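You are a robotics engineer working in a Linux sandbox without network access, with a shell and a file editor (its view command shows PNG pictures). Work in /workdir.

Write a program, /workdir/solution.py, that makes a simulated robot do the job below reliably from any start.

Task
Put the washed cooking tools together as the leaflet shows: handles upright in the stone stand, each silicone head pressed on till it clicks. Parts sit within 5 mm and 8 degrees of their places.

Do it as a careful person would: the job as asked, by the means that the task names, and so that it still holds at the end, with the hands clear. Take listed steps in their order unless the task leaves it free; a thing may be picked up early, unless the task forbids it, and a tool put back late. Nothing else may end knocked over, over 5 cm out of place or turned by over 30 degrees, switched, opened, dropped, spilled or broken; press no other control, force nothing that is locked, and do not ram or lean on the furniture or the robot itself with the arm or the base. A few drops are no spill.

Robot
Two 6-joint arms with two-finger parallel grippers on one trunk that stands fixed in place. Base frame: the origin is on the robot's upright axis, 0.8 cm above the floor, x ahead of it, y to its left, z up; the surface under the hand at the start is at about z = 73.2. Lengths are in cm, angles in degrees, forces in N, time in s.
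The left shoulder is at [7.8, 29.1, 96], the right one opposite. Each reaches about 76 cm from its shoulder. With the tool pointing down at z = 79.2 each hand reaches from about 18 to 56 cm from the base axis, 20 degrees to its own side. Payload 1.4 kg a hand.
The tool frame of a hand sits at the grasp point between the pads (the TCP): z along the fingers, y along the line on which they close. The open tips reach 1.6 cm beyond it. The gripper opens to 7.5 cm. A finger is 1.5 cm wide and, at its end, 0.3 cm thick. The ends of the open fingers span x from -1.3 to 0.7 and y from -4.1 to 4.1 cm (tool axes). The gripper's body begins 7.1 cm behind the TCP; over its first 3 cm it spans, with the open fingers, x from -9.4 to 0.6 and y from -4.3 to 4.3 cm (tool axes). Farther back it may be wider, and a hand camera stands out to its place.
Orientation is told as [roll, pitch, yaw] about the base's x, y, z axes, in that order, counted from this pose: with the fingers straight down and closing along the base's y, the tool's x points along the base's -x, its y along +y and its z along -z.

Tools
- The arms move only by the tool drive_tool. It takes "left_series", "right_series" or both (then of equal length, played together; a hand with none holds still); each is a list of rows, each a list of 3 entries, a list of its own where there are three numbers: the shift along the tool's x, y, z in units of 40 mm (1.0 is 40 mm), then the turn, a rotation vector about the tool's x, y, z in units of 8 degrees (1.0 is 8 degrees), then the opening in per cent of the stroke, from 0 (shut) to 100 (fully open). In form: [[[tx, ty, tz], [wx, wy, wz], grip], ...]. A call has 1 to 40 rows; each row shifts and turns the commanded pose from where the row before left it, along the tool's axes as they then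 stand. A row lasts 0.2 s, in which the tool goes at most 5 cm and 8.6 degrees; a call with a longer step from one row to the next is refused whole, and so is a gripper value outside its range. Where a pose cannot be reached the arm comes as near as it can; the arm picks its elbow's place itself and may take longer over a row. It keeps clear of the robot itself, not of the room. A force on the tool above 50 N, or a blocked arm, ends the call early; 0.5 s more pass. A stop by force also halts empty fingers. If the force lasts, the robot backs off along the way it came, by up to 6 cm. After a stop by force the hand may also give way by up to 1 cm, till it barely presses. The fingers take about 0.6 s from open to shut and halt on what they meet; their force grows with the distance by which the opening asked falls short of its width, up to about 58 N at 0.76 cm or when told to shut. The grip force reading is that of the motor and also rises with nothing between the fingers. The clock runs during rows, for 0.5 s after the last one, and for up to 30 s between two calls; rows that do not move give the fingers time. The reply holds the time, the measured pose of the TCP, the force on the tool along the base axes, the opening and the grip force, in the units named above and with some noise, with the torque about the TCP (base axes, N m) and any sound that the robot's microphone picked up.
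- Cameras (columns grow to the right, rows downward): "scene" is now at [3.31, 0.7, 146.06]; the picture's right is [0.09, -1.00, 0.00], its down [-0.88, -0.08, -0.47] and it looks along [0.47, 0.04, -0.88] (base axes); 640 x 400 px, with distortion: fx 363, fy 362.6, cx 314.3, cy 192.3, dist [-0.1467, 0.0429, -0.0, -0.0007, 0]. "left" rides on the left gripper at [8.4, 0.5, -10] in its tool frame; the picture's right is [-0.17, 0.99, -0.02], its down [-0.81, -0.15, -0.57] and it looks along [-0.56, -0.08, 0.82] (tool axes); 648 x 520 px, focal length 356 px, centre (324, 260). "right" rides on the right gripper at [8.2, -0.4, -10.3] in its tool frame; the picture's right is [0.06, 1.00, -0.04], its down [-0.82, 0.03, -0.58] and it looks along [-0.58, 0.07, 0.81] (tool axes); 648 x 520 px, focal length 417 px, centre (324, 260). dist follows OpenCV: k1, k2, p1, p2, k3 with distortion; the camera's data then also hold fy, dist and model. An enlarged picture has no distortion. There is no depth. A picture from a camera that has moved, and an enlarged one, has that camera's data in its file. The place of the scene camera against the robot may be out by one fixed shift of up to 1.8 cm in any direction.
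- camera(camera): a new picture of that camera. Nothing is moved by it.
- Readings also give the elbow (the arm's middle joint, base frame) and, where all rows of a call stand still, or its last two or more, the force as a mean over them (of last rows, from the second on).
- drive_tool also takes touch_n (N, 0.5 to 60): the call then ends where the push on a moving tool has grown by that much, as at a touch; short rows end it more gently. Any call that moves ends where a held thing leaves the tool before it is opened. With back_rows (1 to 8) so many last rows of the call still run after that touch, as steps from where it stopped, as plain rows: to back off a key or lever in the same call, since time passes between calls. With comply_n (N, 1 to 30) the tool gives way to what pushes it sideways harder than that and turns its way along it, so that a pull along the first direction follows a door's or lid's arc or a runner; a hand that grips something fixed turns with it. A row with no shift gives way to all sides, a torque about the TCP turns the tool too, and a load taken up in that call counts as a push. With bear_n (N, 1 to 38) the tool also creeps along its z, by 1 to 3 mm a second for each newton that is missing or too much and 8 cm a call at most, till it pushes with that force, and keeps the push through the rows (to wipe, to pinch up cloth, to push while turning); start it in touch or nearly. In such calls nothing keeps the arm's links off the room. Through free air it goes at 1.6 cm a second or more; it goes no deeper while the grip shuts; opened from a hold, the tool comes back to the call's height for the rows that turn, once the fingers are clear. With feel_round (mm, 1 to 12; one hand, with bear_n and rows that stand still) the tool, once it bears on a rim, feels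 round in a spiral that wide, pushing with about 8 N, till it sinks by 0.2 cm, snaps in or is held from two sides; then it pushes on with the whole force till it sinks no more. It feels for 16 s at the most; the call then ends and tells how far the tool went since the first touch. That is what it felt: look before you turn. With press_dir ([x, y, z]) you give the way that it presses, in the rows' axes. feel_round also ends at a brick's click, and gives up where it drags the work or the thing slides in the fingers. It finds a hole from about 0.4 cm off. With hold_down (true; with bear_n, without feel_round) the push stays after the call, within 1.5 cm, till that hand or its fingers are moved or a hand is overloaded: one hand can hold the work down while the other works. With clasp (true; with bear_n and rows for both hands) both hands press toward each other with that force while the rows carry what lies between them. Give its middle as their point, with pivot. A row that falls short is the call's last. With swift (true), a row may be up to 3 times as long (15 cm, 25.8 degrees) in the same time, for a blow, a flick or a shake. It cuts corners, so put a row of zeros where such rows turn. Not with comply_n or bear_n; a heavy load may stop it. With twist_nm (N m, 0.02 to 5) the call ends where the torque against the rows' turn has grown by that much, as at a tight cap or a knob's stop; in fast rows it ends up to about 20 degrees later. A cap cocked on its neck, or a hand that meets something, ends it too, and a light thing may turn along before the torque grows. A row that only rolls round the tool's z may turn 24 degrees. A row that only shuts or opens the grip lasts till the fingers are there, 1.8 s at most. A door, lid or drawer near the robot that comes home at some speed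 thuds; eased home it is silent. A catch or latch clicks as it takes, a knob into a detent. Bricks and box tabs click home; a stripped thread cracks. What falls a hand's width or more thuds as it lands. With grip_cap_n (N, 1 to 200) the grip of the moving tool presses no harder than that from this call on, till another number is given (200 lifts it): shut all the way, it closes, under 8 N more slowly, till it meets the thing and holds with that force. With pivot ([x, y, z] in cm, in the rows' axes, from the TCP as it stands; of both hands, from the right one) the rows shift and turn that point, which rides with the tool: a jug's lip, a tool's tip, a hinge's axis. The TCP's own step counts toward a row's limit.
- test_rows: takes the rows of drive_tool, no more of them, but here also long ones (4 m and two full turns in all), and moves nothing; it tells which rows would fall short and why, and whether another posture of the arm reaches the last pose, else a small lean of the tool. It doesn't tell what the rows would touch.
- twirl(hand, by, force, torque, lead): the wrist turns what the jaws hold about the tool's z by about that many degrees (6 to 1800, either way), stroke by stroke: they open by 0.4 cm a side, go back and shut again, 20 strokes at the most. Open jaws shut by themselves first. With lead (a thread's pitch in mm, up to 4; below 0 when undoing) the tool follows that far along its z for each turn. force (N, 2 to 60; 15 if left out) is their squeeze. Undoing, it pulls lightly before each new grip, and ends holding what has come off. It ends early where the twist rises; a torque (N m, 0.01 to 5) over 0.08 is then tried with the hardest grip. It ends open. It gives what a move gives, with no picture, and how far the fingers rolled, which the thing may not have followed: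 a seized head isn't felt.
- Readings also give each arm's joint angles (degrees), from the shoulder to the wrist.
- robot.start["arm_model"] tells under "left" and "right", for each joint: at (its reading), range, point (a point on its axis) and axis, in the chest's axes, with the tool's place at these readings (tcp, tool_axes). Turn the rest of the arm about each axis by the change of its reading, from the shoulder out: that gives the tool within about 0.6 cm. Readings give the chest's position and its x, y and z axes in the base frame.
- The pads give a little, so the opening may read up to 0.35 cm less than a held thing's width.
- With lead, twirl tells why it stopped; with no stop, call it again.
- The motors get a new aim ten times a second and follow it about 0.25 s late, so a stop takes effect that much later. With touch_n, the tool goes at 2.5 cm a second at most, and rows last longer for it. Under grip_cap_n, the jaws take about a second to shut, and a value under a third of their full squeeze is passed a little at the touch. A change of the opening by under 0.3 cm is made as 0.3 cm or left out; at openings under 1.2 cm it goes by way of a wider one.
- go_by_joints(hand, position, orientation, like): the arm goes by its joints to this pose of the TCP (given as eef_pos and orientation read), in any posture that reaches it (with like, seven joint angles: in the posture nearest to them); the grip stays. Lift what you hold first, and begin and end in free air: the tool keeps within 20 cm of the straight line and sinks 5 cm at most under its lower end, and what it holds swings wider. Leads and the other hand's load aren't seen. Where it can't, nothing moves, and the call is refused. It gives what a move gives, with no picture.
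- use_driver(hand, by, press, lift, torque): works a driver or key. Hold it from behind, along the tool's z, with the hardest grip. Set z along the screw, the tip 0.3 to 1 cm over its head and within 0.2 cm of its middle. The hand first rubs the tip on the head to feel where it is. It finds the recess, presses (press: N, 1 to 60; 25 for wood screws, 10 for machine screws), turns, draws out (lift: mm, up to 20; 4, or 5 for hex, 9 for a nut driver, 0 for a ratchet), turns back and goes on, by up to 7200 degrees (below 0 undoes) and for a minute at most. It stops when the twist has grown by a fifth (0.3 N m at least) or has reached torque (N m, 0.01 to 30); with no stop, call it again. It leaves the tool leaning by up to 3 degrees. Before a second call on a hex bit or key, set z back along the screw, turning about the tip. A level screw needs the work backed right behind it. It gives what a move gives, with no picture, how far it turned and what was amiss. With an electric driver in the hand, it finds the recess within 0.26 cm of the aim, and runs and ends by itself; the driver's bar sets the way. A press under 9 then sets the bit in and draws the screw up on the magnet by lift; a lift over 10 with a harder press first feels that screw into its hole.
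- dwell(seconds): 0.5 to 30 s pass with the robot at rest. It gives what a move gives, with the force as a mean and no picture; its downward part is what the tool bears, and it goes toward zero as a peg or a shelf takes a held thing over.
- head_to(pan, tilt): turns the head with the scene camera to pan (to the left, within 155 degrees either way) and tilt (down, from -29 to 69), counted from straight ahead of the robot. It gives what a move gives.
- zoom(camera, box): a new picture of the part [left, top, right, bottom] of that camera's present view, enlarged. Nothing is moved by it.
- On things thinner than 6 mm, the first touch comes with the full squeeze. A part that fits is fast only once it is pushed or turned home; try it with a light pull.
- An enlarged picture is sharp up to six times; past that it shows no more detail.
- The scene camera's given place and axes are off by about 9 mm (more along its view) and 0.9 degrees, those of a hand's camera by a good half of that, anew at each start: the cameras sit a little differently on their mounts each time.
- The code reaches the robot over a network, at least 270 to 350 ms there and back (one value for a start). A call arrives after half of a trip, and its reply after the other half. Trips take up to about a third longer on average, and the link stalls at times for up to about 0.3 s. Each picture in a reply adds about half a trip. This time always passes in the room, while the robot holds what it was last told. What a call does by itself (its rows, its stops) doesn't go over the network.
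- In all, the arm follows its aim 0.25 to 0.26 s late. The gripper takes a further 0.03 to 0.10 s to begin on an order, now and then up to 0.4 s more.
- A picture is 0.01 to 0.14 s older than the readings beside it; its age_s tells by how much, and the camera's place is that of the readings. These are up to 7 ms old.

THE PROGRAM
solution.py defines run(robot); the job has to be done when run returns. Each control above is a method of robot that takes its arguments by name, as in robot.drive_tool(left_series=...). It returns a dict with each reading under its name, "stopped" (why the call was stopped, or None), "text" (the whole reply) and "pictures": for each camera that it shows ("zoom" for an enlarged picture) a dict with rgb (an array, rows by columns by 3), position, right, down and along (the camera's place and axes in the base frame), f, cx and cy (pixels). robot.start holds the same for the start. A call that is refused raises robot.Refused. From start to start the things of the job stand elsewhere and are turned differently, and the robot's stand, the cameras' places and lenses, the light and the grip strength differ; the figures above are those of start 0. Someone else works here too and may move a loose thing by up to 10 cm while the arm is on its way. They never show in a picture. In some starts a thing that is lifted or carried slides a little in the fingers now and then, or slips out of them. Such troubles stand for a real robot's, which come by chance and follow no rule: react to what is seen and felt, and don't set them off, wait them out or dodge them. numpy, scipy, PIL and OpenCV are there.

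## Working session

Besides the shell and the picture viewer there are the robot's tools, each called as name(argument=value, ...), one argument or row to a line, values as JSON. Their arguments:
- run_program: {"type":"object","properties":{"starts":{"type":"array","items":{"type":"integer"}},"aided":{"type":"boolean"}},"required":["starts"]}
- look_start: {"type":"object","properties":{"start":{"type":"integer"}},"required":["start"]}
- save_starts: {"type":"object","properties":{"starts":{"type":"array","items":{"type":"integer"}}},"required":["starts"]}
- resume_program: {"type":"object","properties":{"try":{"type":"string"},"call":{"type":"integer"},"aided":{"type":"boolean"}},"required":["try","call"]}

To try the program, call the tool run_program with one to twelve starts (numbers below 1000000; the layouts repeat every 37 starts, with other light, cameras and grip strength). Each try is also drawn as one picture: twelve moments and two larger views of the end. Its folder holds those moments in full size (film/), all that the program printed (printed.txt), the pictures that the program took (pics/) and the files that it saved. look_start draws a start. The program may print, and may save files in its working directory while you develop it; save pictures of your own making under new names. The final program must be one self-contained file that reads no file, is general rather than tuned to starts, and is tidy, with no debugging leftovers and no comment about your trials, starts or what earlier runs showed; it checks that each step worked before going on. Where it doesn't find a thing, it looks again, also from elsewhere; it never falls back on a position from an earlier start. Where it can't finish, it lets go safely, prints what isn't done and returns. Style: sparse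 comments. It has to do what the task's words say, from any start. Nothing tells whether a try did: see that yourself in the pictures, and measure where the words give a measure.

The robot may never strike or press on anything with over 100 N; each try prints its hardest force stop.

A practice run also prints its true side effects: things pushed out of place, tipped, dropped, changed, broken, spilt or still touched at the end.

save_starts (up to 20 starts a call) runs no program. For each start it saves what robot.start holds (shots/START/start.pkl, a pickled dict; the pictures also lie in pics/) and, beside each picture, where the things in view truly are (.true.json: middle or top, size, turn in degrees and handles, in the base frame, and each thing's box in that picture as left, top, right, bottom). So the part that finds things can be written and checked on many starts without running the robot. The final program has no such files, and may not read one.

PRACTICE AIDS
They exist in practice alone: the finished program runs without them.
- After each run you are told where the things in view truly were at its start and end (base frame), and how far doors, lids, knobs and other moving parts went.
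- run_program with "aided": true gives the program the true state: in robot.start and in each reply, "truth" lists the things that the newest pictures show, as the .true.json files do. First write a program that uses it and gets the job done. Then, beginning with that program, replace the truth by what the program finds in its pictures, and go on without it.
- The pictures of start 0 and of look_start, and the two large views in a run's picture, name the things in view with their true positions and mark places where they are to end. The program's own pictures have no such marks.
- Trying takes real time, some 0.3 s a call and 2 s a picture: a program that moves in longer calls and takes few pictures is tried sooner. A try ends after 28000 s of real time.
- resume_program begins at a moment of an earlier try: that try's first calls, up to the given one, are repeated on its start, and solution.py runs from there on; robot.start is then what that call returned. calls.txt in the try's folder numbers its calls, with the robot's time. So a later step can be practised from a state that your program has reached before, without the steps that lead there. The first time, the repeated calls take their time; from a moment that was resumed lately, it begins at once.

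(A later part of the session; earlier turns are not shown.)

```bash
cd /workdir && cat dev/ed.py && cat src/job.py
```

```text
def sub(path,a,b):
    path='/workdir/'+path;s=open(path).read();assert s.count(a)==1,(path,a,s.count(a));open(path,'w').write(s.replace(a,b))
def cut(path,a,b,new):
    path='/workdir/'+path;s=open(path).read();i=s.index(a);j=s.index(b,i) if b else len(s);open(path,'w').write(s[:i]+new+s[j:])
from scout import *

# ---- The job ----

HOVER = 2.5
SEATED = 0.35
PLUMB = np.radians(1.7)
EMPTY = 0.04
FIRM_PUSH, HARDEST_PUSH = 13.0, 38.0
PATIENCE = 10


class Job:
    def __init__(self, robot):
        self.world = World(robot.start)
        self.rig = Rig(robot, self.world)
        self.scout = Scout(self.rig)
        self.steps = self.row = self.grasp = self.first_places = None
        self.hole, self.clicked, self.baulks, self.tried = {}, set(), [], {name: [] for name in PARTS}

    def base(self, name):
        return next((handle for handle in HANDLES if name in HEADS and self.hole[handle] == self.hole[name]), "stand")

    def socket(self, name):
        """The seated part's pose on its base."""
        top = SHAPES["stand"].holes[self.hole[name]] if name in HANDLES else UP * SHAPES[HANDLES[0]].length / 2
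        return shift(top * self.world.scale - foot(self.world, name) - UP * overlap(self.world, name))

    def seat(self, name):
        return self.world.place(self.base(name)) @ self.socket(name)

    def offset(self, name):
        """Where the part's lower end is, from its seated place."""
        end = foot(self.world, name)
        return apply(inv(self.seat(name)) @ self.world.place(name), end) - end

    def fitted(self, name):
        if name in HEADS and name not in self.clicked:
            return False
        return self.world.holder.get(name) == self.base(name) and self.offset(name)[2] < SEATED

    def undone(self, name):
        """Whether a part is not fitted or, once all are, is the head of a tool that leans in its hole."""
        if name in HEADS and all(map(self.fitted, PARTS)):
            return norm(self.world.value[self.base(name)][:2, 2]) > PLUMB
        return not self.fitted(name)

    def router(self, name, ease, world=None):
        return Router(world or self.world, name, self.seat(name), ease, self.tried[name][:-1])

    def route(self, name, world=None):
        """Cost, hand and grasp for taking a part up: to its seat or, failing that, to a better place on the table."""
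        for ease in (0, 1, 1.4):
            router = self.router(name, ease, world)
            route = router.first_grasp()
            if route:
                return route[0] + 3 * ease, *route[1:]
        return next(((50, hand, grasp) for _, hand, grasp in router.picks(SKEWS[0])), (60, None, None))

    def actual_grasp(self, name):
        return Grasp(self.world, name, inv(self.world.value[name]), self.grasp.cost)

    def take(self, hand, name, grasp, check):
        """Closes in on a part, checking it on the way, and grips it."""
        world, rig = self.world, self.rig

        def behind(cm):
            return world.place(name) @ grasp.entry @ shift(-UP * cm)

        self.tried[name].append(grasp.pose)
        rig.travel(hand, world.reach(hand, behind(BACK_OFF)))
        rig.grip[hand] = grasp.opening
        for here, there, stages in ((BACK_OFF, 2.5, 1), (2.5, 0, 4)):
            check()
            if apart(world.place(hand), behind(here))[0] > 0.45:
                rig.glide(hand, behind(here))
            rig.settle(hand, behind(there), within=0.12 + 0.1 * there, stages=stages)
        if apart(world.place(hand), behind(0))[0] > 0.8:
            rig.glide(hand, behind(BACK_OFF))
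            raise Trouble(f"the fingers met something short of {name}")
        for opening in (grasp.width + 0.4, 0):
            with contextlib.suppress(Trouble):
                rig.fingers(hand, opening)
        if not max(0.62 * grasp.width - 0.4, EMPTY) < world.opening[hand] < grasp.width + 0.6:
            self.release(hand, grasp)
            raise Trouble(f"the grip on {name} did not take")
        world.put(name, inv(grasp.pose), [0.1, 0.05, 0.1], 2 + apart(grasp.pose, grasp.entry)[1] / 8, hand, grasp.pose)
        self.grasp, world.gripped[hand] = grasp, grasp.width

    def release(self, hand, grasp):
        self.rig.fingers(hand, grasp.opening)
        self.rig.glide(hand, self.world.place(hand) @ shift(-UP * grasp.back_off))

    def pick(self, name):
        world, rig, scout = self.world, self.rig, self.scout
        middle = scout.middle(name)
        rig.park()
        scout.review(rig.looks(["scene"], middle, 20), middle, 18)
        _, hand, grasp = self.route(name)
        if not grasp:
            scout.moved.append(name)
            self.baulks.append(name)
            if self.baulks.count(name) > 1:
                self.rake(name)
            raise Trouble(f"no way to take {name} to its seat")
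        rig.fingers(hand, grasp.opening)
        self.take(hand, name, grasp,
                  lambda: scout.review([rig.look(hand)] + rig.looks(["scene"], middle, 14), middle, 3))
        rig.glide(hand, shift(UP * 6) @ world.place(hand))
        scout.check_hold(name)

    def rake(self, name):
        """Pulls a hemmed-in part into the open with the shut fingertips."""
        world, rig = self.world, self.rig
        hand, T, stroke = self.router(name, 2).raking()
        rig.fingers(hand, 0)
        rig.travel(hand, world.reach(hand, world.place(name) @ T @ shift(-UP * BACK_OFF)))
        self.scout.review([rig.look(hand)], self.scout.middle(name), 3)
        rig.glide(hand, world.place(name) @ T @ shift(-UP * 3))
        rig.settle(hand, world.place(name) @ T, stages=5)
        rig.settle(hand, shift(stroke) @ world.place(hand), within=1, stages=2)

    def pass_on(self, name):
        """Hands the part over if its route asks for that; tells whether it did."""
        world, rig = self.world, self.rig
        giver, given = world.holder[name], self.actual_grasp(name)
        for ease, swaps in ((0, 1), (0.7, 1), (0, 2), (1, 2), (1.4, 2)):
            cost, swap = self.router(name, ease).onward(giver, given, swaps)
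            if np.isfinite(cost):
                break
        else:
            self.put_down(name)
            raise Trouble(f"{name} could not be brought to its seat as it was held")
        if swap:
            taker, (spot, taken) = OTHER[giver], swap
            rig.park(taker)
            rig.travel(giver, world.reach(giver, spot @ given.pose))
            rig.fingers(taker, taken.opening)
            self.take(taker, name, taken, lambda: self.scout.check_hold(name))
            self.release(giver, given)
            self.scout.check_hold(name)
        return bool(swap)

    def put_down(self, name):
        world, rig = self.world, self.rig
        hand, grasp = world.holder[name], self.actual_grasp(name)
        rig.park(OTHER[hand])
        T = self.router(name, 0).resting(hand, grasp, self.first_places)
        rig.travel(hand, world.reach(hand, shift(UP * 6) @ T))
        rig.settle(hand, T, stages=9)
        world.hand_to(name, None)
        self.scout.moved.append(name)
        self.release(hand, grasp)

    def observe(self, name, amount):
        """Measures a held part against its base."""
        entry = apply(self.seat(name), foot(self.world, name) + UP * overlap(self.world, name))
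        views = self.scout.check_hold(name, amount, entry + UP)
        if not self.scout.confirm(views, "stand", amount, 0.55):
            self.scout.miss("stand")
        if name in HEADS:
            self.scout.confirm(views, self.base(name), amount)
        self.note(name)
        return self.offset(name)

    def enter(self, name):
        """Lines the held part up over its seat and leads it a little way in."""
        world, rig, scout = self.world, self.rig, self.scout
        hand, depth, end = world.holder[name], overlap(world, name), foot(world, name)
        rig.park(OTHER[hand])
        scout.review(rig.looks(["scene"], scout.middle("stand") + 5 * AHEAD, 24), self.seat(name)[:3, 3], 25)
        router, grasp = self.router(name, 1.5), self.actual_grasp(name)
        facing = inv(self.seat(name)) @ min(router.seats, key=lambda seat: router.seating(hand, grasp, seat))
        play, lead_in = (0.16, 1.35) if name in HANDLES else (0.07, 0.85)

        def above(height):
            return self.seat(name) @ shift(UP * (depth + height)) @ facing @ inv(world.value[name])

        rig.travel(hand, world.reach(hand, above(HOVER)))
        entry = apply(self.seat(name), end + UP * depth)
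        sweep = world.reach(hand, np.array([above(HOVER), above(-depth), above(-depth) @ shift(-UP * BACK_OFF)]))
        shun = world.spheres(hand, sweep, world.gripper(hand)).reshape(-1, 4)
        targets = entry + np.outer([-1.5, 0, 1, 2.5] if name in HEADS else [0.1, 1, 3], UP)
        scout.watch(OTHER[hand], targets, (entry - rig.lens(hand)[:3, 3]) * [1, 1, 0], shun)
        for _ in range(3):
            self.observe(name, 1)
            if not np.isfinite(self.router(name, 1.5).seating(hand, self.actual_grasp(name), self.seat(name) @ facing)):
                raise Trouble(f"{name} has slid in the fingers")
            for _ in range(4):
                rig.settle(hand, above(0.5), apply(world.value[name], end), 0.15)
                before = self.offset(name)
                doubt = world.doubt(name, self.base(name), entry)
                if norm(doubt) > 0.8 * play:
                    scout.watch(OTHER[hand], targets, doubt, shun)
                news = self.observe(name, 0.15) - before
                if norm(news) < 2 * play and norm(world.doubt(name, self.base(name), entry)) < 0.8 * play:
                    break
            wanted, point = rig.readings(hand, above(0.2)), apply(world.value[name], end)
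            for _ in range(6):
                if norm(rig.astray(hand, wanted, point)[0] * [1, 1, 0.4]) > play:
                    rig.steer(hand, wanted, point)
            for _ in range(12):
                if rig.astray(hand, wanted, point)[0][2] < lead_in and rig.strain(hand) < 1.5 * TOUCHING:
                    rig.steer(hand, wanted, point, down=0.22)
            if self.observe(name, 1)[2] < depth - 0.47 * lead_in and norm(self.offset(name)[:2]) < 0.6:
                return
            rig.glide(hand, shift(UP * (lead_in + 0.65)) @ world.place(hand))
        raise Trouble(f"{name} did not go in")

    def press(self, name):
        """Takes an entered part straight down, a head until it clicks, and lets go of it."""
        world, rig = self.world, self.rig
        hand, point, left = world.holder[name], apply(world.value[name], foot(world, name)), self.offset(name)[2]
        start, snaps, push = world.joints[hand], rig.snaps, 0.0
        count, newtons, lowest = (45, 1.3, left + 1.3) if name in HEADS else (6, 0.5, left - 0.15)
        try:
            if name in HANDLES:
                rig.glide(hand, shift(UP * (0.1 - left)) @ world.place(hand), 0.2)
            for _ in range(count):
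                gone, push = rig.astray(hand, start, point)[0], rig.reply[hand + "_contact_force"][2]
                enough = FIRM_PUSH if rig.snaps > snaps or name in self.clicked else HARDEST_PUSH
                if push > enough or rig.strain(hand) > MOST_STRAIN or gone[2] > lowest or norm(gone[:2]) > 1:
                    break
                rig.steer(hand, start, point, down=0.05, newtons=newtons)
        finally:
            sunk = rig.astray(hand, start, point)[0][2]
            with contextlib.suppress(Trouble):
                rig.relax(hand)
                self.stand_up(name)
            if rig.snaps > snaps:
                self.clicked.add(name)
            self.let_go(name, 0 if name in self.clicked else left - sunk)
        if push > HARDEST_PUSH - 10 and self.offset(name)[2] < 0.15:
            self.clicked.add(name)

    def stand_up(self, name):
        """Swings the held tool about its butt until it is plumb."""
        world, hand = self.world, self.world.holder[name]
        butt = apply(world.place("stand"), (SHAPES["stand"].holes[self.hole[name]] - UP * HOLE_DEPTH) * world.scale)
        gripped = apply(world.place(name), UP * inv(world.value[name])[2, 3])
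        swing = np.cross(unit(gripped - butt), UP)
        if norm(swing) > PLUMB / 2:
            self.rig.settle(hand, nudge(np.r_[butt, swing]) @ shift(-butt) @ world.place(hand), within=0.2)

    def let_go(self, name, height):
        """Leaves a part on its base, about so far short of home, and measures it there."""
        world, rig, scout = self.world, self.rig, self.scout
        hand, base, grasp = world.holder[name], self.base(name), self.actual_grasp(name)
        world.put(name, self.socket(name) @ shift(UP * np.clip(height, 0, overlap(world, name))),
                  [0.03, 0.03, 0.2 if name in self.clicked else 0.6], 0.5, base, shift(foot(world, name)))
        self.release(hand, grasp)
        views = [rig.look(hand)] + rig.looks(["scene", OTHER[hand]], scout.middle(name) - 3 * UP, 14)
        for thing in dict.fromkeys(("stand", base, name)):
            if not scout.confirm(views, thing, 1, 0.55):
                scout.miss(thing)
        self.note(name)

    def grip_again(self, name):
        """Takes hold of a part that leans or sits short of home."""
        rig, scout, router = self.rig, self.scout, self.router(name, 0.5)
        hand, grasp = min(itertools.product(SIDE, router.grasps), key=lambda option: router.retaking(*option))
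        if not np.isfinite(router.retaking(hand, grasp)):
            scout.moved.append(name)
            raise Trouble(f"{name} is out of reach")
        rig.park()
        rig.fingers(hand, grasp.opening)
        self.take(hand, name, grasp, lambda: scout.confirm([rig.look(hand)], name) or scout.miss(name))
        if name not in self.clicked:
            with contextlib.suppress(Trouble):
                scout.watch(OTHER[hand], scout.middle(name) + np.outer([-5, -3, 0], UP), UP)
                self.observe(name, 1)

    def note(self, name):
        pass

    def withdraw(self):
        """Gets the hands out of whatever they were at."""
        world, rig = self.world, self.rig
        for hand in sorted(SIDE, key=lambda hand: bool(world.held(hand))):
            name = world.held(hand)
            if name:
                rig.fingers(hand, 0)
                if world.opening[hand] < EMPTY and (abs(self.offset(name)) < [1, 1, overlap(world, name) + 1]).all():
                    self.let_go(name, 1.8 * (name in HEADS))
                elif world.opening[hand] < EMPTY:
                    world.forget(name)
            way = way_out(world, hand)
            if way is not None:
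                with contextlib.suppress(Trouble):
                    rig.glide(hand, way)

    def fit(self, name):
        world = self.world
        for held in filter(None, map(world.held, SIDE)):
            self.baulks.append(self.grasp)
            if held != name or self.baulks.count(self.grasp) > 2:
                self.put_down(held)
                raise Trouble(f"{held} is laid down, to be taken up afresh")
        if name not in world.holder:
            raise Trouble(f"{name} is not in sight")
        if world.holder[name] == self.base(name):
            self.grip_again(name)
        else:
            self.clicked.discard(name)
            if not world.holder[name]:
                self.pick(name)
            if all(self.pass_on(name) for _ in range(4)):
                raise Trouble(f"no good hold on {name} yet")
            self.enter(name)
        self.press(name)
        if self.undone(name):
            raise Trouble(f"{name} is not home yet")

    def row_cost(self, row):
        """What it costs to fit the heads in this order along the stand."""
        trial, total = copy.deepcopy(self.world), 0.0
        self.hole.update(zip(row, range(4)))
        for name in self.steps:
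            if name in trial.holder:
                total += self.route(name, trial)[0]
                trial.put(name, self.seat(name), 0.1, 0.1)
        return total

    def next_part(self):
        """The handles first, from the far end of the stand; then the heads in the leaflet's order."""
        holder, along = self.world.holder, self.world.place("stand")[:3, 0]
        standing = [name for name in HANDLES if holder.get(name) == "stand"]
        loose = [name for name in HANDLES if name not in standing]
        if loose and all(map(self.fitted, standing)):
            hole = max(set(range(4)) - {self.hole[name] for name in standing}, key=lambda n: n * along[0])
            self.hole.update(dict.fromkeys(loose, hole))
            seen = [name for name in loose if name in holder]
            return min(seen, key=lambda name: 0 if holder[name] else self.route(name)[0], default=loose[0])
        if not loose and self.row[0] not in self.hole:
            if self.row_cost(self.row[::-1]) < self.row_cost(self.row) + 2 * along[1]:
                self.hole.update(zip(self.row[::-1], range(4)))
        return next(filter(self.undone, (*standing, *self.steps)), None)

    def work(self):
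        """Fits part after part; after a setback it gets clear, looks at everything again and goes on from there."""
        setbacks, most = 0, 0
        while setbacks < PATIENCE:
            try:
                self.withdraw()
                if self.steps:
                    self.scout.catch_up()
                else:
                    self.steps, self.row = self.scout.survey()
                    self.first_places = self.world.boxes(self.world.lying())
                while name := self.next_part():
                    self.fit(name)
                    if sum(map(self.fitted, PARTS)) > most:
                        setbacks, most = 0, most + 1
                self.rig.park()
                self.scout.catch_up()
                if not self.next_part():
                    return
            except Exception as trouble:
                print("Setback:", trouble)
            setbacks += 1

    def finish(self):
        """Lays down what is still held, clears the hands and tells how far the job got."""
        for _ in range(3):
                self.withdraw()
                for name in filter(None, map(self.world.held, SIDE)):
                    self.put_down(name)
                self.rig.park()
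                break
        undone = [name for name in PARTS if self.undone(name)]
        print("Not fitted: " + ", ".join(undone) if undone else "All four tools are put together.")


def run(robot):
    job = Job(robot)
    job.work()
    job.finish()
```

```bash
cd /workdir && cat src/shapes.py src/view.py
```

```text
from kin import *

# ---- Shapes of the things and of the gripper, at nominal size ----

# Cross-sections: height, width, thickness, squareness.
NECK = [[0, 2.61, 1.61, 2.8], [1.93, 2.69, 1.6, 2.9]]
PROFILES = {
    "handle": [[0, 1.35, .79, 4], [.25, 1.9, 1.19, 4], [16, 1.92, 1.21, 4], [16.01, 1.39, .53, 8],
               [18.52, 1.38, .52, 8], [18.78, 1, .23, 8]],
    "pink": NECK + [[2.55, 3, 1.54, 3.1], [3.4, 4.29, 1.36, 2.85], [4.37, 5.41, 1.03, 2.75], [5.62, 5.76, .78, 2.8],
                    [7, 5.82, .58, 2.8], [8.39, 5.44, .44, 2.6], [9.11, 4.7, .37, 2.4], [9.57, 3.35, .25, 2.2],
                    [9.74, 2.02, .18, 2.4]],
    "green": NECK + [[2.61, 2.89, 1.59, 2.9], [3.42, 3.89, 1.39, 2.6], [4.23, 4.95, .86, 2.8], [5.01, 5.28, .69, 2.9],
                     [7.01, 5.62, .42, 4.5], [9.59, 5.82, .32, 3.2], [9.75, 5.3, .12, 4.8]],
    "yellow": NECK + [[2.79, 2.92, 1.5, 3.1], [3.93, 3.26, 1.17, 3], [5.96, 3.34, .77, 2.9], [8.58, 3.32, .49, 2.9],
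                      [9.29, 2.84, .31, 3], [9.69, 1.49, .14, 2.9]],
    "blue": NECK + [[2.32, 2.8, 1.55, 3], [3.08, 3.98, 1.49, 2.8], [3.71, 4.16, 1.45, 2.8], [4.44, 4.18, 1.35, 3],
                    [4.59, 3.85, 1.16, 6.6], [8.42, 3.78, 1.08, 6.8], [8.62, 3.72, .89, 6.4]]}
HEADS = ("pink", "green", "yellow", "blue")
HANDLES = tuple(f"handle {n}" for n in range(1, 5))
PARTS = HANDLES + HEADS
TENON, HOLE_DEPTH, PITCH, STAND_HEIGHT, BOARD_HEIGHT = 2.78, 3.4, 7.2, 4.2, 1.2
SQUARE = np.array([[-1, -1, 0], [1, -1, 0], [1, 1, 0], [-1, 1, 0]], float)
CUBE = np.array(list(itertools.product((-1.0, 1.0), repeat=3)))
# A finger's sections: z, front x, back x, inner y, outer y at the front and at the back.
FINGER = np.array([[1.33, .59, -.28, 0, .16, .16], [1.24, .69, -.47, -.03, .21, .2], [0, .78, -1.65, 0, .38, .43],
                   [-1.5, .76, -2.72, .01, .66, .69], [-3, .78, -3.86, .06, 1.27, 1.29],
                   [-4.5, .78, -5.41, .19, 1.91, 1.49]])


def beads(first, last, radius, count):
    return np.column_stack([np.linspace(first, last, count), np.full(count, radius)])


def carry(T, spheres):
    centres = apply(T, spheres[:, :3])
    return np.concatenate([centres, np.broadcast_to(spheres[:, 3:], centres.shape[:-1] + (1,))], -1)


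FINGER_SPHERES = np.vstack([beads((back, r, z), (0.78 - r, r, z), r, count) for z, r, back, count in [
    (1.36, .2, -.2, 3), (1, .2, -.4, 3), (.55, .24, -.9, 4), (-.2, .28, -1.5, 4), (-1, .35, -2, 4), (-2, .5, -2.6, 4),
    (-3.1, .7, -3.3, 4), (-4.5, .95, -4.7, 4), (-6.2, 1.3, -8.1, 5)]])
BODY_SPHERES = np.vstack([beads((x, -3, -8.7), (x, 3, -8.7), 1.9, 4) for x in (-0.9, -4.4, -7.9)]
                         + [beads((-4.4, 0, -11.5), (-4.4, 0, -17), 3.3, 3)])


def gripper_spheres(opening, lens):
    """Fingers, body, and last the five of the camera on its stalk."""
    finger = FINGER_SPHERES + [0, opening / 2, 0, 0]
    stalk = beads((1.5, 0, -12), lens + [-1, 0, -2], 1.1, 4)
    return np.vstack([finger, finger * [1, -1, 1, 1], BODY_SPHERES, stalk, np.r_[lens + [0.6, 0, -0.9], 1.9]])


class Shape:
    """Convex pieces for the silhouette, and boxes (middle, half size) for keeping clear."""

    def __init__(self, colour, vertices, pieces=None, boxes=(), scaled=True):
        self.colour, self.vertices, self.scaled = colour, np.array(vertices, float), scaled
        self.pieces = pieces or [np.arange(len(vertices))]
        self.boxes = np.array(boxes, float).reshape(-1, 2, 3)
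        self.grain = max(0.22, norm(self.vertices).max() / 50)

    def contour(self, view, T):
        """Points of the shape that lie on its outline in a view, and the outline's normals there."""
        seen = apply(T, self.vertices)
        pixels = view.project(seen)
        mask = np.zeros(view.size[::-1], np.uint8)
        hulls = [piece[cv2.convexHull(np.float32(pixels[piece]), returnPoints=False).ravel()]
                 for piece in self.pieces if seen[piece, 2].min() > 2.0]
        if not hulls:
            return np.zeros((0, 3)), np.zeros((0, 2))
        for hull in hulls:
            cv2.fillConvexPoly(mask, np.int32(np.clip(pixels[hull], -2e4, 2e4) * 16), 1, shift=4)
        a, b = np.concatenate(hulls), np.concatenate([np.append(hull[1:], hull[0]) for hull in hulls])
        length = norm(pixels[b] - pixels[a]) + 1e-9
        run = np.cumsum(length)
        at = np.arange(0.0, run[-1], max(1.5, run[-1] / 2500))
        e = np.searchsorted(run, at)
        a, b, w = a[e], b[e], ((run[e] - at) / length[e])[:, None]
        normals = (pixels[b] - pixels[a])[:, ::-1] * [1, -1] / length[e, None]
        points = self.vertices[a] * w + self.vertices[b] * (1 - w)
        probe = view.project(apply(T, points)) + 1.8 * normals
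        keep = np.flatnonzero(view.shows(probe))
        keep = keep[mask[tuple(np.round(probe[keep]).astype(int).T[::-1])] == 0]
        return points[keep], normals[keep]


def ring(z, width, thickness, squareness):
    circle = np.round([np.cos(np.arange(24) * np.pi / 12), np.sin(np.arange(24) * np.pi / 12)], 9).T
    return np.insert(np.sign(circle) * abs(circle) ** (2 / squareness) * [width / 2, thickness / 2], 2, z, axis=1)


class Part(Shape):
    """A handle or head: z runs from the butt or socket to the tip, x across the width, from its middle."""

    def __init__(self, colour):
        self.profile = np.array(PROFILES[colour], float)
        self.length = self.profile[-1, 0]
        self.profile[:, 0] -= self.length / 2
        rings = [ring(*section) for section in self.profile]
        heights = np.arange(-self.length / 2, self.length / 2, 0.3)
        self.skin = np.vstack([ring(z, *section) for z, section in zip(heights, self.section(heights).T)])
        cuts = np.array([0, 16.02, self.length] if colour == "handle" else [0, 2.4, 3.4, 5, self.length])
        boxes = []
        for low, high in zip(cuts - self.length / 2, cuts[1:] - self.length / 2):
            width, thickness = self.section(np.linspace(low, high, 12)).max(1)[:2]
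            boxes.append([[0, 0, (low + high) / 2], [width / 2, thickness / 2, (high - low) / 2]])
        pieces = [np.arange(24 * i, 24 * i + 48) for i in range(len(rings) - 1)]
        super().__init__(colour, np.vstack(rings), pieces, boxes)
        heights = np.linspace(0.7 - self.length / 2, self.length / 2 - 0.4, int(self.length / 1.25))
        self.spheres = np.vstack([beads((t / 2 - w / 2, 0, z), (w / 2 - t / 2, 0, z), max(t / 2, 0.35), 2 + int(w / 3))
                                  for z, (w, t, _) in zip(heights, self.section(heights).T)])

    def section(self, z):
        return np.array([np.interp(z, self.profile[:, 0], column) for column in self.profile.T[1:]])


class Stand(Shape):
    """The stone stand, from the middle of its top; the dark of its holes counts as outline."""

    def __init__(self):
        half = np.array([15, 4, STAND_HEIGHT / 2])
        rounding = 0.3 * unit((CUBE[1:] + 1) / 2)
        corners = [corner * (half - 0.3 + rounding) - half * UP for corner in CUBE]
        super().__init__("grey", np.vstack(corners), boxes=[[-half * UP, half]])
        self.holes = np.outer(np.arange(4) - 1.5, AHEAD) * PITCH

    def contour(self, view, T):
        found = [[rows[::len(rows) // 200 + 1] for rows in super().contour(view, T)]]
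        for hole in self.holes:
            rims = [hole + SQUARE * [1.157, 0.806, 0], hole + SQUARE * [0.977, 0.626, 0] - 0.29 * UP]
            drawn = [np.float32(view.project(apply(T, rim))) for rim in rims]
            for rim, own, other in zip(rims, drawn, drawn[::-1]):
                points = np.vstack([rim * w + np.roll(rim, 1, 0) * (1 - w) for w in np.linspace(0.25, 0.75, 9)])
                normals = unit((own - np.roll(own, 1, 0))[:, ::-1] * [1, -1])
                normals = np.tile(normals * np.sign(dot(normals, own.mean(0) - own))[:, None], (9, 1))
                pixels = view.project(apply(T, points))
                keep = view.shows(pixels) & [cv2.pointPolygonTest(other, tuple(p), False) >= 0 for p in pixels]
                found.append((points[keep], normals[keep]))
        return tuple(np.vstack(column) for column in zip(*found))


class Fingers(Shape):
    def __init__(self, opening):
        rings = [[(front, side * (opening / 2 + inner), z), (back, side * (opening / 2 + inner), z),
                  (back, side * (opening / 2 + rear), z), (front, side * (opening / 2 + fore), z)]
                 for side in (-1, 1) for z, front, back, inner, fore, rear in FINGER]
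        pieces = [np.arange(4 * i, 4 * i + 8) for i in range(len(rings) - 1) if i != len(FINGER) - 1]
        super().__init__(None, np.vstack(rings), pieces, scaled=False)

    def contour(self, view, T):
        points, normals = super().contour(view, T)
        return points[points[:, 2] > -4.3], normals[points[:, 2] > -4.3]


SHEET = np.array([[-21, 6.8, 13.2], [21, 6.8, 13.2], [21, -6.8, -13.2], [-21, -6.8, -13.2]])
SHAPES = {name: Part(name.split()[0]) for name in HEADS + HANDLES}
SHAPES["stand"] = Stand()
SHAPES["leaflet"] = Shape("grey", SHEET, scaled=False, boxes=[
    [[0, 2.9 + 1.36 * n, 5.3 * (n - 2)], [21.3, 9.7 - 1.36 * n, 2.65]] for n in range(5)])
SHAPES["board"] = Shape(None, (CUBE - UP) * [9, 9, BOARD_HEIGHT / 2], boxes=[
    [-UP * BOARD_HEIGHT / 2, [9, 9, BOARD_HEIGHT / 2]]] + [[4.5 * at + 0.8 * UP, [0.6, 0.6, 0.8]] for at in SQUARE])
from shapes import *

# ---- Pictures ----

# Hue span (degrees) and least strength of each colour, in log(R/G), log(G/B).
HUES = {"pink": (-50, 26, 0.22), "green": (110, 178, 0.14), "yellow": (54, 96, 0.22),
        "blue": (186, 245, 0.14), "handle": (15, 80, 0.1)}


def camera_pose(picture):
    u, _, v = np.linalg.svd(np.column_stack([picture["right"], picture["down"], picture["along"]]))
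    return pose(u @ v, picture["position"])


def chroma(rgb):
    log = np.log(rgb + 6.0)
    return log[..., :2] - log[..., 1:]


def ramp(x, low, high):
    return np.clip((x - low) / (high - low), 0.0, 1.0)


def sample(image, points):
    return cv2.remap(image, np.asarray(points, np.float32), None, cv2.INTER_LINEAR, borderMode=cv2.BORDER_REPLICATE)


def likeness(rgb, cast, colour):
    """How well each pixel suits that colour, from 0 to 1."""
    c, light = chroma(rgb) - np.float32(cast), rgb.mean(-1)
    strength = np.hypot(c[..., 0], c[..., 1])
    if colour is None:
        return np.ones_like(light)
    if colour == "grey":
        return ramp(strength, 0.45, 0.25) * ramp(light, 15, 45)
    low, high, least = HUES[colour]
    off = abs((np.degrees(np.arctan2(c[..., 1], c[..., 0])) - (low + high) / 2 + 180) % 360 - 180)
    like = ramp(off - (high - low) / 2, 10, 0) * ramp(strength * (1 + 1.5 * ramp(light, 150, 230)), least / 2, least)
    return np.maximum(like, ramp(light, 200, 230)) * ramp(light, 20, 55) if colour == "handle" else like


class View:
    """A picture free of distortion, with its camera's data and the arms' readings."""

    def __init__(self, picture, camera, world):
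        self.camera, self.nominal, self.f = camera, camera_pose(picture), picture["f"]
        self.centre = np.array([picture["cx"], picture["cy"]]) - 0.5
        self.joints, self.opening, self.cast = dict(world.joints), dict(world.opening), world.cast[camera]
        rgb = np.ascontiguousarray(picture["rgb"][..., :3])
        if "dist" in picture:
            K = np.array([[self.f, 0, self.centre[0]], [0, self.f, self.centre[1]], [0, 0, 1]])
            rgb = cv2.undistort(rgb, K, np.array(picture["dist"], float))
        self.rgb = cv2.GaussianBlur(rgb.astype(np.float32), (0, 0), 0.8)
        self.size = np.array(rgb.shape[1::-1])
        self.lab = cv2.cvtColor((self.rgb / 255.0) ** 0.8, cv2.COLOR_RGB2Lab) * np.float32([0.6, 1.0, 1.0])

    def project(self, points):
        return points[..., :2] / np.maximum(points[..., 2:], 0.5) * self.f + self.centre

    def rays(self, pixels):
        return np.insert((np.asarray(pixels) - self.centre) / self.f, 2, 1.0, axis=-1)

    def shows(self, pixels, border=4):
        return ((pixels > border) & (pixels < self.size - 1 - border)).all(-1)

    def edges(self, colour, pixels, normals, reach):
        """Offset along each normal to the likeliest edge, and how clear that edge is."""
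        steps = np.arange(-2 * int(reach) - 8, 2 * int(reach) + 9) / 2
        lines = pixels[:, None] + steps[:, None] * normals[:, None]
        along = (normals[:, ::-1] * [1, -1])[:, None]
        profile, rgb = (sum(sample(image, lines + k * along) for k in (-2, 0, 2)) / 3 for image in (self.lab, self.rgb))
        slope, steps, like = norm(profile[:, 8:-4] - profile[:, 4:-8]), steps[6:-6], likeness(rgb, self.cast, colour)
        score = slope / (slope + 6) * np.exp(-0.5 * (steps / reach) ** 2)
        score *= (0.15 + 0.85 * like[:, :-12]) * (1 - 0.35 * like[:, 12:])
        peak = (slope[:, 1:-1] >= slope[:, :-2]) & (slope[:, 1:-1] >= slope[:, 2:])
        i, j = np.arange(len(pixels)), (score[:, 1:-1] * peak).argmax(1) + 1
        a, b, c = slope[i, j - 1], slope[i, j], slope[i, j + 1]
        offset = steps[j] + 0.25 * np.clip((c - a) / np.maximum(2 * b - a - c, 1e-6), -1, 1)
        return offset, ramp(b, 1.5, 6.0) * peak[i, j - 1] * (0.3 + 0.7 * like[i, j])


class EdgeMaps:
    """Edge strength with a colour on the inside, for 16 outward directions, in a shrunk picture."""

    def __init__(self, view, colour, shrink):
        lab, rgb = (cv2.resize(image, None, fx=1 / shrink, fy=1 / shrink, interpolation=cv2.INTER_AREA)
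                    for image in (view.lab, view.rgb))
        gx, gy = cv2.Scharr(lab, -1, 1, 0) / 16, cv2.Scharr(lab, -1, 0, 1) / 16
        xx, xy, yy = (np.einsum("ijk,ijk->ij", a, b) for a, b in ((gx, gx), (gx, gy), (gy, gy)))
        self.shrink, self.maps, like = shrink, [], likeness(rgb, view.cast, colour)
        for angle in np.arange(16, dtype=np.float32) * np.float32(np.pi / 8):
            c, s = np.cos(angle), np.sin(angle)
            across = np.maximum(c * c * xx + 2 * c * s * xy + s * s * yy, 0)
            edge = np.maximum(np.sqrt(across) - 1.3 * np.sqrt(np.maximum(xx + yy - across, 0)) - 1, 0)
            inner = cv2.warpAffine(like, np.float32([[1, 0, 1.7 * c], [0, 1, 1.7 * s]]), xx.shape[::-1])
            edge = edge / (edge + 5) * (0.1 + 0.9 * inner)
            self.maps.append(0.3 * edge + 0.7 * cv2.dilate(edge, np.ones((3, 3))))

    def slide(self, pixels, normals, reach):
        """Scores of an outline for all shifts within reach, and those shifts."""
        r = int(np.ceil(reach / self.shrink))
        cells = np.round((pixels + 0.5) / self.shrink - 0.5).astype(int)
        ways = np.round(np.arctan2(normals[:, 1], normals[:, 0]) * 8 / np.pi).astype(int) % 16
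        total = np.zeros((2 * r + 1, 2 * r + 1), np.float32)
        for (x, y), way in zip(cells.tolist(), ways.tolist()):
            x0, y0 = max(x - r, 0), max(y - r, 0)
            patch = self.maps[way][y0:max(y + r + 1, 0), x0:max(x + r + 1, 0)]
            total[y0 - y + r:y0 - y + r + patch.shape[0], x0 - x + r:x0 - x + r + patch.shape[1]] += patch
        steps = np.arange(-r, r + 1) * self.shrink
        return total.ravel() / max(len(cells), 1), np.stack(np.meshgrid(steps, steps), -1).reshape(-1, 2)


def thin_out(normals, count):
    """Indices of some outline points; those that face a rare way are favoured."""
    if not len(normals):
        return np.zeros(0, int)
    run = np.cumsum((normals @ normals[::4].T > 0.85).sum(1).clip(1) ** -0.5)
    return np.unique(np.searchsorted(run, (np.arange(count) + 0.5) / count * run[-1]))
```

```bash
cd /workdir && cat src/rig.py src/route.py
```

```text
from space import *

# ---- Moving the arms and taking pictures ----

PARKED = {hand: ik(hand, pose(turn(UP, 20 * side) @ turn(LEFT, -20) @ DOWN, (31, 42 * side, 100)))
          for hand, side in SIDE.items()}
FLEX = np.array([0, 0, 0, 0.1, 0.1, 0.1])
TOUCHING = 2.0


class Rig:
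    def __init__(self, robot, world):
        self.robot, self.world, self.reply = robot, world, robot.start
        self.aim, self.grip, self.snaps = dict(world.joints), dict(world.opening), 0
        self.plain = {camera: View(picture, camera, world) for camera, picture in robot.start["pictures"].items()}

    def call(self, control, **arguments):
        try:
            return getattr(self.robot, control)(**arguments)
        except self.robot.Refused as refusal:
            raise Trouble(f"{control} was refused: {refusal}") from refusal

    def drive(self, hand, joints, retreat=True):
        """Plays one row for each set of joint angles; an arm that comes to lean on something goes back a little."""
        for first in range(0, len(joints), 40):
            chunk = np.array([self.aim[hand], *joints[first:first + 40]])
            poses = fk(hand, chunk)
            rows = [[(step[:3, 3] / 4).tolist(), (np.degrees(rotvec(step)) / 8).tolist(),
                     float(np.clip(self.grip[hand] / STROKE * 100, 0, 100))] for step in inv(poses[:-1]) @ poses[1:]]
            self.reply = self.call("drive_tool", **{hand + "_series": rows})
            self.world.read(self.reply)
            self.snaps += any(sound in str(self.reply.get("heard")) for sound in ("snap", "click"))
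            halt = self.reply["stopped"] or "out of reach" in self.reply["text"] and f"the {hand} arm falls short"
            self.aim[hand] = self.world.joints[hand] if halt else chunk[-1]
            if retreat and re.search(hand + r" [\w ]+ leant on", self.reply["text"]):
                self.drive(hand, chunk[norm(chunk - self.world.joints[hand]).argmin()::-1][:6], retreat=False)
                halt = f"the {hand} arm has touched something"
            if halt:
                self.restate(hand)
                raise Trouble(halt.split(";")[0])

    def restate(self, hand):
        """Gives the robot the aim outright, since rows only ever add to it."""
        T = fk(hand, self.aim[hand])
        angles = Rotation.from_matrix(T[:3, :3] @ DOWN).as_euler("xyz", degrees=True)
        with contextlib.suppress(Trouble):
            self.reply = self.call("go_by_joints", hand=hand, position=T[:3, 3].tolist(), orientation=angles.tolist(),
                                   like=self.reply[hand + "_joint angles"])
            self.world.read(self.reply)

    def follow(self, hand, joints, pace=1.0):
        """Goes along a chain of joint angles, easing in and out."""
        fine = np.vstack([np.linspace(a, b, 12) for a, b in zip([self.aim[hand], *joints], joints)])
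        poses = fk(hand, fine)
        cm, degrees = apart(poses[:-1], poses[1:])
        run = np.r_[0, np.cumsum(np.max([cm / 3.6, degrees / 7.6, abs(np.diff(fine, axis=0)).max(1) / 9], 0) / pace)]
        for count in itertools.count(1):
            steps = np.minimum(np.arange(count) + 1, count - np.arange(count)).clip(0, 3) / 3
            if steps.sum() >= run[-1]:
                break
        at = np.cumsum(steps) / steps.sum() * run[-1]
        self.drive(hand, np.column_stack([np.interp(at, run, column) for column in fine.T]))

    def travel(self, hand, goal, floor=5.0):
        if leeway(goal) < 0:
            raise Trouble(f"the {hand} arm does not reach")
        if abs(goal - self.world.joints[hand]).max() > 2:
            self.follow(hand, Space(self.world, hand, surroundings(self.world, floor=floor)).path(goal)[1:])
            cm, degrees = apart(fk(hand, goal), fk(hand, self.world.joints[hand]))
            if cm > 0.45 or degrees > 1.2:
                self.restate(hand)

    def park(self, *hands, floor=7.0):
        for hand in hands or sorted(SIDE, key=lambda hand: bool(self.world.held(hand))):
            self.travel(hand, PARKED[hand], floor)
            if not self.world.held(hand):
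                self.grip[hand] = STROKE

    def readings(self, hand, poses):
        """Joint readings for true poses near the present one."""
        world = self.world
        return world.reach(hand, poses) + world.joints[hand] - world.reach(hand, world.place(hand))

    def glide(self, hand, goal, pace=0.35):
        """Goes in a straight line to a true pose."""
        here = self.world.place(hand)
        cm, degrees = apart(here, goal)
        joints = self.readings(hand, between(here, goal, np.linspace(0, 1, int(2 * cm + degrees / 2) + 2)))
        if leeway(joints).min() < min(leeway(joints[0]), 0) - 0.5:
            raise Trouble(f"the {hand} arm does not reach")
        self.follow(hand, joints[1:], pace)

    def unbent(self, hand):
        """The joint angles, less what the wrist yields beyond its motors' readings."""
        return self.world.joints[hand] - FLEX * (self.aim[hand] - self.world.joints[hand])

    def astray(self, hand, wanted, point):
        """Shift of a point of the tool, and turn, from the present joints to the wanted ones."""
        here, goal = fk(hand, self.unbent(hand)), fk(hand, wanted)
        return apply(goal, point) - apply(here, point), rotvec(goal @ inv(here))

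    def steer(self, hand, wanted, point, down=None, newtons=0.0):
        """One small step toward the wanted joints; or only toward their plumb line, going down or pushing harder."""
        now, (offset, twist) = self.world.joints[hand], self.astray(hand, wanted, point)
        step = 0.75 * np.r_[offset, unit(twist) * max(norm(twist) - np.radians(0.4), 0)]
        if down is not None:
            step[2] = -down
        J = jacobian(hand, now, apply(fk(hand, now), point))
        change = np.linalg.solve(J, step).clip(-4, 4) + lead(hand, now, point) * newtons
        self.follow(hand, [self.aim[hand] + change], 0.5)

    def strain(self, hand):
        """Degrees by which the soft wrist is held back from its aim, or the like for a push straight along it."""
        return max(*abs(self.aim[hand] - self.world.joints[hand])[3:], self.reply[hand + "_contact_force"][2] / 5)

    def relax(self, hand):
        """Takes the aim back to where the arm stands, so that it pushes no more."""
        before = np.inf
        while 0.8 < self.strain(hand) < 0.7 * before:
            before = self.strain(hand)
            self.follow(hand, [self.unbent(hand)], 0.3)

    def settle(self, hand, goal, point=(0, 0, 0), within=0.12, stages=1):
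        """Goes to a true pose and corrects what is left, or eases off if the hand meets something on the way."""
        for stage in between(self.world.place(hand), goal, np.arange(1, stages + 1) / stages):
            self.glide(hand, stage, 0.3)
            if self.strain(hand) >= TOUCHING:
                break
        wanted = self.readings(hand, goal)
        for _ in range(5):
            if self.strain(hand) < TOUCHING and norm(self.astray(hand, wanted, point)[0]) > within:
                self.steer(hand, wanted, point)
        if self.strain(hand) >= TOUCHING:
            self.relax(hand)

    def fingers(self, hand, opening):
        self.grip[hand] = opening
        self.drive(hand, [self.aim[hand]] * 2)

    def turn_head(self, pan, tilt):
        self.world.read(self.call("head_to", pan=pan, tilt=tilt))
        self.look("scene")

    def look(self, camera, point=None, radius=None):
        """A new picture: the whole view, or enlarged to that radius about a point."""
        if point is None:
            self.plain[camera] = View(self.call("camera", camera=camera)["pictures"][camera], camera, self.world)
            return self.plain[camera]
        plain = self.plain[camera]
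        seen = apply(inv(self.lens(camera)), point)
        middle = plain.project(seen)
        if seen[2] < 3 or not plain.shows(middle):
            return None
        half = plain.size * np.clip(radius * plain.f / seen[2] / plain.size[1], 1 / 12, 0.499)
        middle = np.clip(middle, half, plain.size - half)
        reply = self.call("zoom", camera=camera, box=np.round([*(middle - half), *(middle + half)]).tolist())
        return View(reply["pictures"]["zoom"], camera, self.world)

    def looks(self, cameras, point, radius):
        return [view for view in (self.look(camera, point, radius) for camera in cameras) if view]

    def lens(self, camera):
        if camera in SIDE:
            return self.world.place(camera) @ self.world.value[camera, "eye"]
        return self.world.eye(self.plain[camera])[0]
from find import *

# ---- Choosing grasps and hand-overs ----

BACK_OFF = 6.5
SWAP_COST = 2.0
MOST_STRAIN = 19.5
PAD = (-0.15, 0, 0.55)
# Where a part may be held: closing axis, distance from its axis, height from its lower end, cost.
HEAD_HOLDS = [(AHEAD, 0, 0.85, 0.0), (LEFT, 0, 1.2, 0.1), (LEFT, 0, 5.7, 0.5), (LEFT, 0, 6.7, 0.5), (LEFT, 0, 7.7, 0.8)]
BLADE_HOLDS = HEAD_HOLDS + [(LEFT, aside, height, 2.2) for aside in (-1.6, 1.6) for height in (5.7, 8.1)]
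HOLDS = {"handle": [(axis, 0, height, 0.0) for axis in (AHEAD, LEFT) for height in (3, 6, 9, 12, 14.6)],
         "pink": BLADE_HOLDS + [(AHEAD, 0, 6.0, 1.6)],
         "green": BLADE_HOLDS,
         "yellow": HEAD_HOLDS + [(AHEAD, 0, 4.7, 0.3), (AHEAD, 0, 6.0, 0.5), (AHEAD, 0, 7.3, 1.1)],
         "blue": HEAD_HOLDS + [(AHEAD, 0, 3.9, 0.2), (AHEAD, 0, 6.4, 0.6), (AHEAD, 0, 7.4, 0.8)]}
# Degrees by which the hand may come askew to a lying part, about its length and about the vertical.
SKEWS = sorted(itertools.product((0, 8, -8, 17, -17, 28, -28), (0, 15, -15, 28, -28, 40, -40)), key=norm)


def padded(spheres):
    """The gripper with room to spare, more of it away from the fingertips."""
    return spheres + np.outer(np.clip(0.17 - 0.08 * spheres[:, 2], 0, 1), [0, 0, 0, 1])


class Grasp:
    """A tool pose in a part's frame, with the width that it grips and the opening that it needs on entry."""

    def __init__(self, world, name, T, cost=0.0, entry=None):
        self.pose, self.cost, self.entry = T, cost, T if entry is None else entry
        x, y, z = np.moveaxis(apply(inv([self.pose, self.entry]), SHAPES[name].skin * world.scale), -1, 0)
        back, spare = np.interp(-z, -FINGER[:, 0], FINGER[:, 2], right=-9.4), np.array([[0], [0.6]])
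        inside = (z < 1.3 + spare) & (x < 0.7 + spare) & (x > back - spare)
        self.width, passing = 2 * (abs(y) * inside).max(1)
        at_pads = 2 * (abs(y) * (np.hypot(x, z - 0.6) < 1.1))[0].max()
        caught = (np.outer([2, -2], y[1]) * inside[1] * (z[1] < 1.25)).max(1).min()
        self.opening, self.back_off = min(STROKE, passing + 1.5), min(BACK_OFF, 3.4 - (z * inside).min())
        self.sound = (self.width < min(at_pads + 0.15, caught / 0.7) and passing < STROKE - 0.8
                      and not ((z < -5.5) & (x < 2)).any())
        self.open, self.shut = world.gripper("left", self.opening), world.gripper("left", self.width)
        self.swept = carry(T @ shift(np.outer([0, 2.5, 5], -UP)), self.open).reshape(-1, 4)

    def suits(self, other, gap):
        return all(sphere_gap(a.swept[:n], carry(b.pose, b.shut)) > gap
                   for n in (len(self.open), None) for a, b in ((self, other), (other, self)))


def foot(world, name):
    return -UP * SHAPES[name].length / 2 * world.scale


def overlap(world, name):
    return (HOLE_DEPTH if name in HANDLES else TENON) * world.scale


class Router:
    """Finds the cheapest way for a part from where it is to its seat, with up to two hand-overs."""

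    def __init__(self, world, name, seat, ease=0.0, tried=()):
        self.world, self.name, self.ease, self.tried = world, name, ease, tried
        self.seats = seat @ pose(turn(UP, [0, 180]))
        ground = max(world.ground(name, world.place(name)), -0.6)
        floor = ground if name in HANDLES and not world.holder[name] else min(ground, 0)
        self.boxes = surroundings(world, [name], floor)
        self.body = SHAPES[name].spheres * world.scale
        self.grasps = [g for g in (Grasp(world, name, T, cost) for T, _, cost in zip(*self.holds())) if g.sound]
        places = RANDOM.uniform((29, -16, world.table + 12), (50, 16, world.table + 38), (5000, 3))
        self.spots = pose(Rotation.random(len(places), RANDOM).as_matrix(), places)
        self.spot_costs = 0.025 * (places[:, 2] - world.table - 12) + 0.06 * (38 - places[:, 0]).clip(0)
        self.ending, self.room, self.onward = map(functools.cache, (self.ending, self.room, self.onward))

    def holds(self, shallow=0.0):
        """Tool poses in the part's frame, the points that they grip, and their costs, which rise with each try."""
        choices = itertools.product(HOLDS[SHAPES[self.name].colour], range(-180, 180, 15), ([1], [-1]))
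        axes, asides, heights, costs, leans, flips = map(np.array, zip(*((*hold, *rest) for hold, *rest in choices)))
        ways = turn(axes, leans) @ -UP
        spots = (np.outer(asides, AHEAD) + np.outer(heights, UP)) * self.world.scale + foot(self.world, self.name)
        R = np.stack([np.cross(flips * axes, ways), flips * axes, ways], -1)
        poses = pose(R, spots - R @ [-0.3 + 0.55 * shallow, 0, 0.3 + shallow])
        tries = sum(norm(np.column_stack(apart(poses, T)) / [1.5, 20]) < 1 for T in self.tried)
        return poses, spots, costs + 2 * tries

    def tightness(self, hand, *legs):
        """Cost of coming near the joints' limits and near things, over legs of tool poses, each with its opening."""
        joints = [self.world.reach(hand, poses) for poses, _ in legs]
        room = min(leeway(q).min() for q in joints) + 3 * self.ease

        def gap(first):
            return min(Space(self.world, hand, self.boxes, padded(self.world.gripper(hand, opening))[first:],
                             alone=True).gap(q).min() for q, (_, opening) in zip(joints, legs))

        if room < 5 or gap(0) < -0.25 * self.ease:
            return np.inf
        return 5 / room + 1.5 / (gap(2 * len(FINGER_SPHERES)) + 0.8)

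    def ending(self, hand, grasp):
        return min(self.seating(hand, grasp, seat) for seat in self.seats)

    def seating(self, hand, grasp, seat):
        """Cost of setting the part into its seat with this hand and grasp."""
        T = seat @ grasp.pose
        q = self.world.reach(hand, T)
        if leeway(q) < 0:
            return np.inf
        give = lead(hand, q, (0, 0, 0)) * (self.name in HEADS)
        buckles = self.name in HEADS and norm(apply(grasp.pose, PAD)[:2]) > 0.8 + 0.25 * self.ease
        if buckles or leeway(q + (32 - 10 * self.ease) * give) < 0:
            return np.inf
        down = shift(np.outer(np.linspace(0, overlap(self.world, self.name) + 2.5, 4), UP)) @ T
        away = T @ shift(np.outer(np.linspace(0, grasp.back_off, 4), -UP))
        lever = norm((T[:3, 2] * 20 + T[:3, 0] * 4.4)[:2])
        weakness = ramp(abs(give).max() / MOST_STRAIN, 1 / 26, 1 / 18)
        return (1.5 * grasp.cost + lever / 20 + 3 * weakness + ramp(T[2, 0], -0.2, 0.6)
                + self.tightness(hand, (down, grasp.width), (away, grasp.opening)))

    def retaking(self, hand, grasp):
        """Cost of gripping the part as it stands on its base, to press it once more."""
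        cost = self.seating(hand, grasp, self.seats[0])
        coming = self.world.place(self.name) @ grasp.pose @ shift(np.outer([0, 1, 3, BACK_OFF], -UP))
        return cost + min(self.tightness(hand, (coming, grasp.opening)), 20) if np.isfinite(cost) else cost

    def room(self, hand, grasp):
        return leeway(self.world.reach(hand, self.spots @ grasp.pose))

    def meeting(self, hand, given, taken):
        """Cost and pose of the part for passing it from this hand to the other."""
        room = np.minimum(self.room(hand, given), self.room(OTHER[hand], taken)) + 3 * self.ease
        costs = self.spot_costs + 10 / room.clip(0.1)
        order = [i for i in np.argsort(costs)[:48] if room[i] > 9]
        for batch in (order[first:first + 8] for first in range(0, len(order), 8)):
            fine, arms = box_gaps(carry(self.spots[batch], self.body), self.boxes).min(1) > 4, []
            for side, grasp in ((hand, given), (OTHER[hand], taken)):
                q = self.world.reach(side, self.spots[batch] @ grasp.pose @ shift([[[0, 0, 0]], [-UP * BACK_OFF]]))
                arms.append(self.world.spheres(side, q, self.world.gripper(side)[2 * len(FINGER_SPHERES):]))
                fine &= (leeway(q) > 5).all(0) & (Space(self.world, side, self.boxes, self.world.gripper(side),
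                                                       alone=True).gap(q) > 3 - self.ease).all(0)
            for a, b in (arms, arms[::-1]):
                fine &= (sphere_gap(a, b[0]) > 2.5).all(0)
            if fine.any():
                return costs[batch[fine.argmax()]], self.spots[batch[fine.argmax()]]
        return np.inf, None

    def onward(self, hand, grasp, swaps):
        """Cost from this grasp on, and the next hand-over (pose of the part, other grasp) if there is one."""
        best = self.ending(hand, grasp), None
        if swaps:
            hopes = [self.ending(OTHER[hand], g) if swaps == 1 else g.cost + SWAP_COST + 3 for g in self.grasps]
            for hope, taken in sorted(zip(hopes, self.grasps), key=lambda entry: entry[0]):
                if SWAP_COST + 0.8 + hope >= best[0]:
                    break
                if grasp.suits(taken, 1.3 - 0.5 * self.ease):
                    cost, spot = self.meeting(hand, grasp, taken)
                    if swaps > 1 and spot is not None:
                        hope = taken.cost + self.onward(OTHER[hand], taken, 1)[0]
                    if SWAP_COST + cost + hope < best[0]:
                        best = SWAP_COST + cost + hope, (spot, taken)
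        return best

    def picks(self, skew):
        """Ways to take the part up: cost, hand, grasp."""
        lying, found = self.world.place(self.name), {}
        askew = pose(turn(lying[2, :3], skew[1]) @ turn(UP, skew[0]))
        for shallow in (0, 0.2, 0.4, 0.55, 0.7, 0.85):
            aligned, spots, costs = self.holds(shallow)
            entries = shift(spots) @ askew @ shift(-spots) @ aligned
            poses = lying @ entries
            for hand in SIDE:
                for n in np.flatnonzero((leeway(self.world.reach(hand, poses)) > 2) & (poses[:, 2, 2] < 0)):
                    grasp = (hand, n) not in found and Grasp(self.world, self.name, aligned[n], costs[n], entries[n])
                    if grasp and grasp.sound:
                        coming = poses[n] @ shift(np.outer([0, 1, 3, BACK_OFF], -UP))
                        lifting = shift(np.outer([0, 3, 6], UP)) @ poses[n]
                        cost = self.tightness(hand, (coming, grasp.opening), (lifting, grasp.width))
                        if np.isfinite(cost):
                            found[hand, n] = cost + 0.8 * grasp.cost + 2.5 * shallow ** 3, hand, grasp
        return sorted(found.values(), key=lambda pick: pick[0])

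    def resting(self, hand, grasp, shun):
        """A tool pose at which the part is as low and flat as can be over a free piece of the table."""
        spots = pose(self.spots[:, :3, :3], self.spots[:, :3, 3] * [1, 3, 0] + [3, 0, self.world.table + 0.4])
        spots[:, 2, 3] -= (spots[:, 2, :3] @ SHAPES[self.name].vertices.T).min(1) * self.world.scale
        spots = spots[leeway(self.world.reach(hand, spots @ grasp.pose)) > 10]
        things = joined(self.world.boxes(self.world.lying()), shun)
        for spot in spots[np.argsort(spots[:, 2, 3] - 3 * abs(spots[:, 2, 1]) + 0.05 * abs(spots[:, 0, 3] - 40))]:
            T = spot @ grasp.pose
            way = np.array([T, shift(UP * 6) @ T, T @ shift(-UP * BACK_OFF)])
            if box_gaps(carry(spot, self.body), things).min() > 5 and self.tightness(hand, (way, grasp.opening)) < 9:
                return T
        raise Trouble(f"no room to lay {self.name} down")

    def raking(self):
        """Hand, tool pose on the part and stroke that swing one of its ends toward free room."""
        world, shape, options = self.world, SHAPES[self.name], []
        lying, things = world.place(self.name), world.boxes(name for name in world.lying() if name != self.name)
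        for z, side in itertools.product(np.array([-1, 1]) * (shape.length / 2 - 1), (-1, 1)):
            way, end = side * unit(np.cross(UP, lying[:3, 2])), apply(lying, UP * z * world.scale)
            tip = end + way * ((ring(z, *shape.section(z)) @ lying[:3, :3].T @ way).min() * world.scale - 0.2)
            stop = end + 5 * way
            worth = min(box_gaps(np.append(stop, 0)[None], things)[0], 6) - 0.2 * abs(stop[0] - 42)
            upright = np.column_stack([np.cross(UP, way), way, -UP])
            for hand, lean, tilt, flip in itertools.product(SIDE, (10, 22, 34), range(-45, 46, 15), (0, 180)):
                T = pose(upright @ turn(AHEAD, lean) @ turn(LEFT, tilt) @ turn(UP, flip), tip) @ shift(-UP * 1.2)
                path = np.array([T @ shift(-UP * BACK_OFF), T, shift(5 * way) @ T])
                if leeway(world.reach(hand, path)).min() > 3:
                    options.append((self.tightness(hand, (path, 0)) + lean / 30 - worth, hand, inv(lying) @ T, 5 * way))
        cost, *best = min(options, key=lambda option: option[0], default=[np.inf])
        if lying[2, 2] > 0.7 or not np.isfinite(cost):
            raise Trouble(f"{self.name} is out of reach")
        return best

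    def first_grasp(self):
        """Cost, hand and grasp with which the cheapest route begins."""
        for skew in SKEWS if self.world.place(self.name)[2, 2] < 0.7 else SKEWS[:1]:
            picks = self.picks(skew)
            for swaps in (1, 2):
                routes = []
                for cost, hand, grasp in picks:
                    rest = self.onward(hand, grasp, swaps if len(routes) < 12 // swaps ** 2 else 0)[0]
                    routes += [(cost + rest + norm(skew) / 20, hand, grasp)] * bool(np.isfinite(rest))
                if routes:
                    return min(routes, key=lambda route: route[0])
        return None
```

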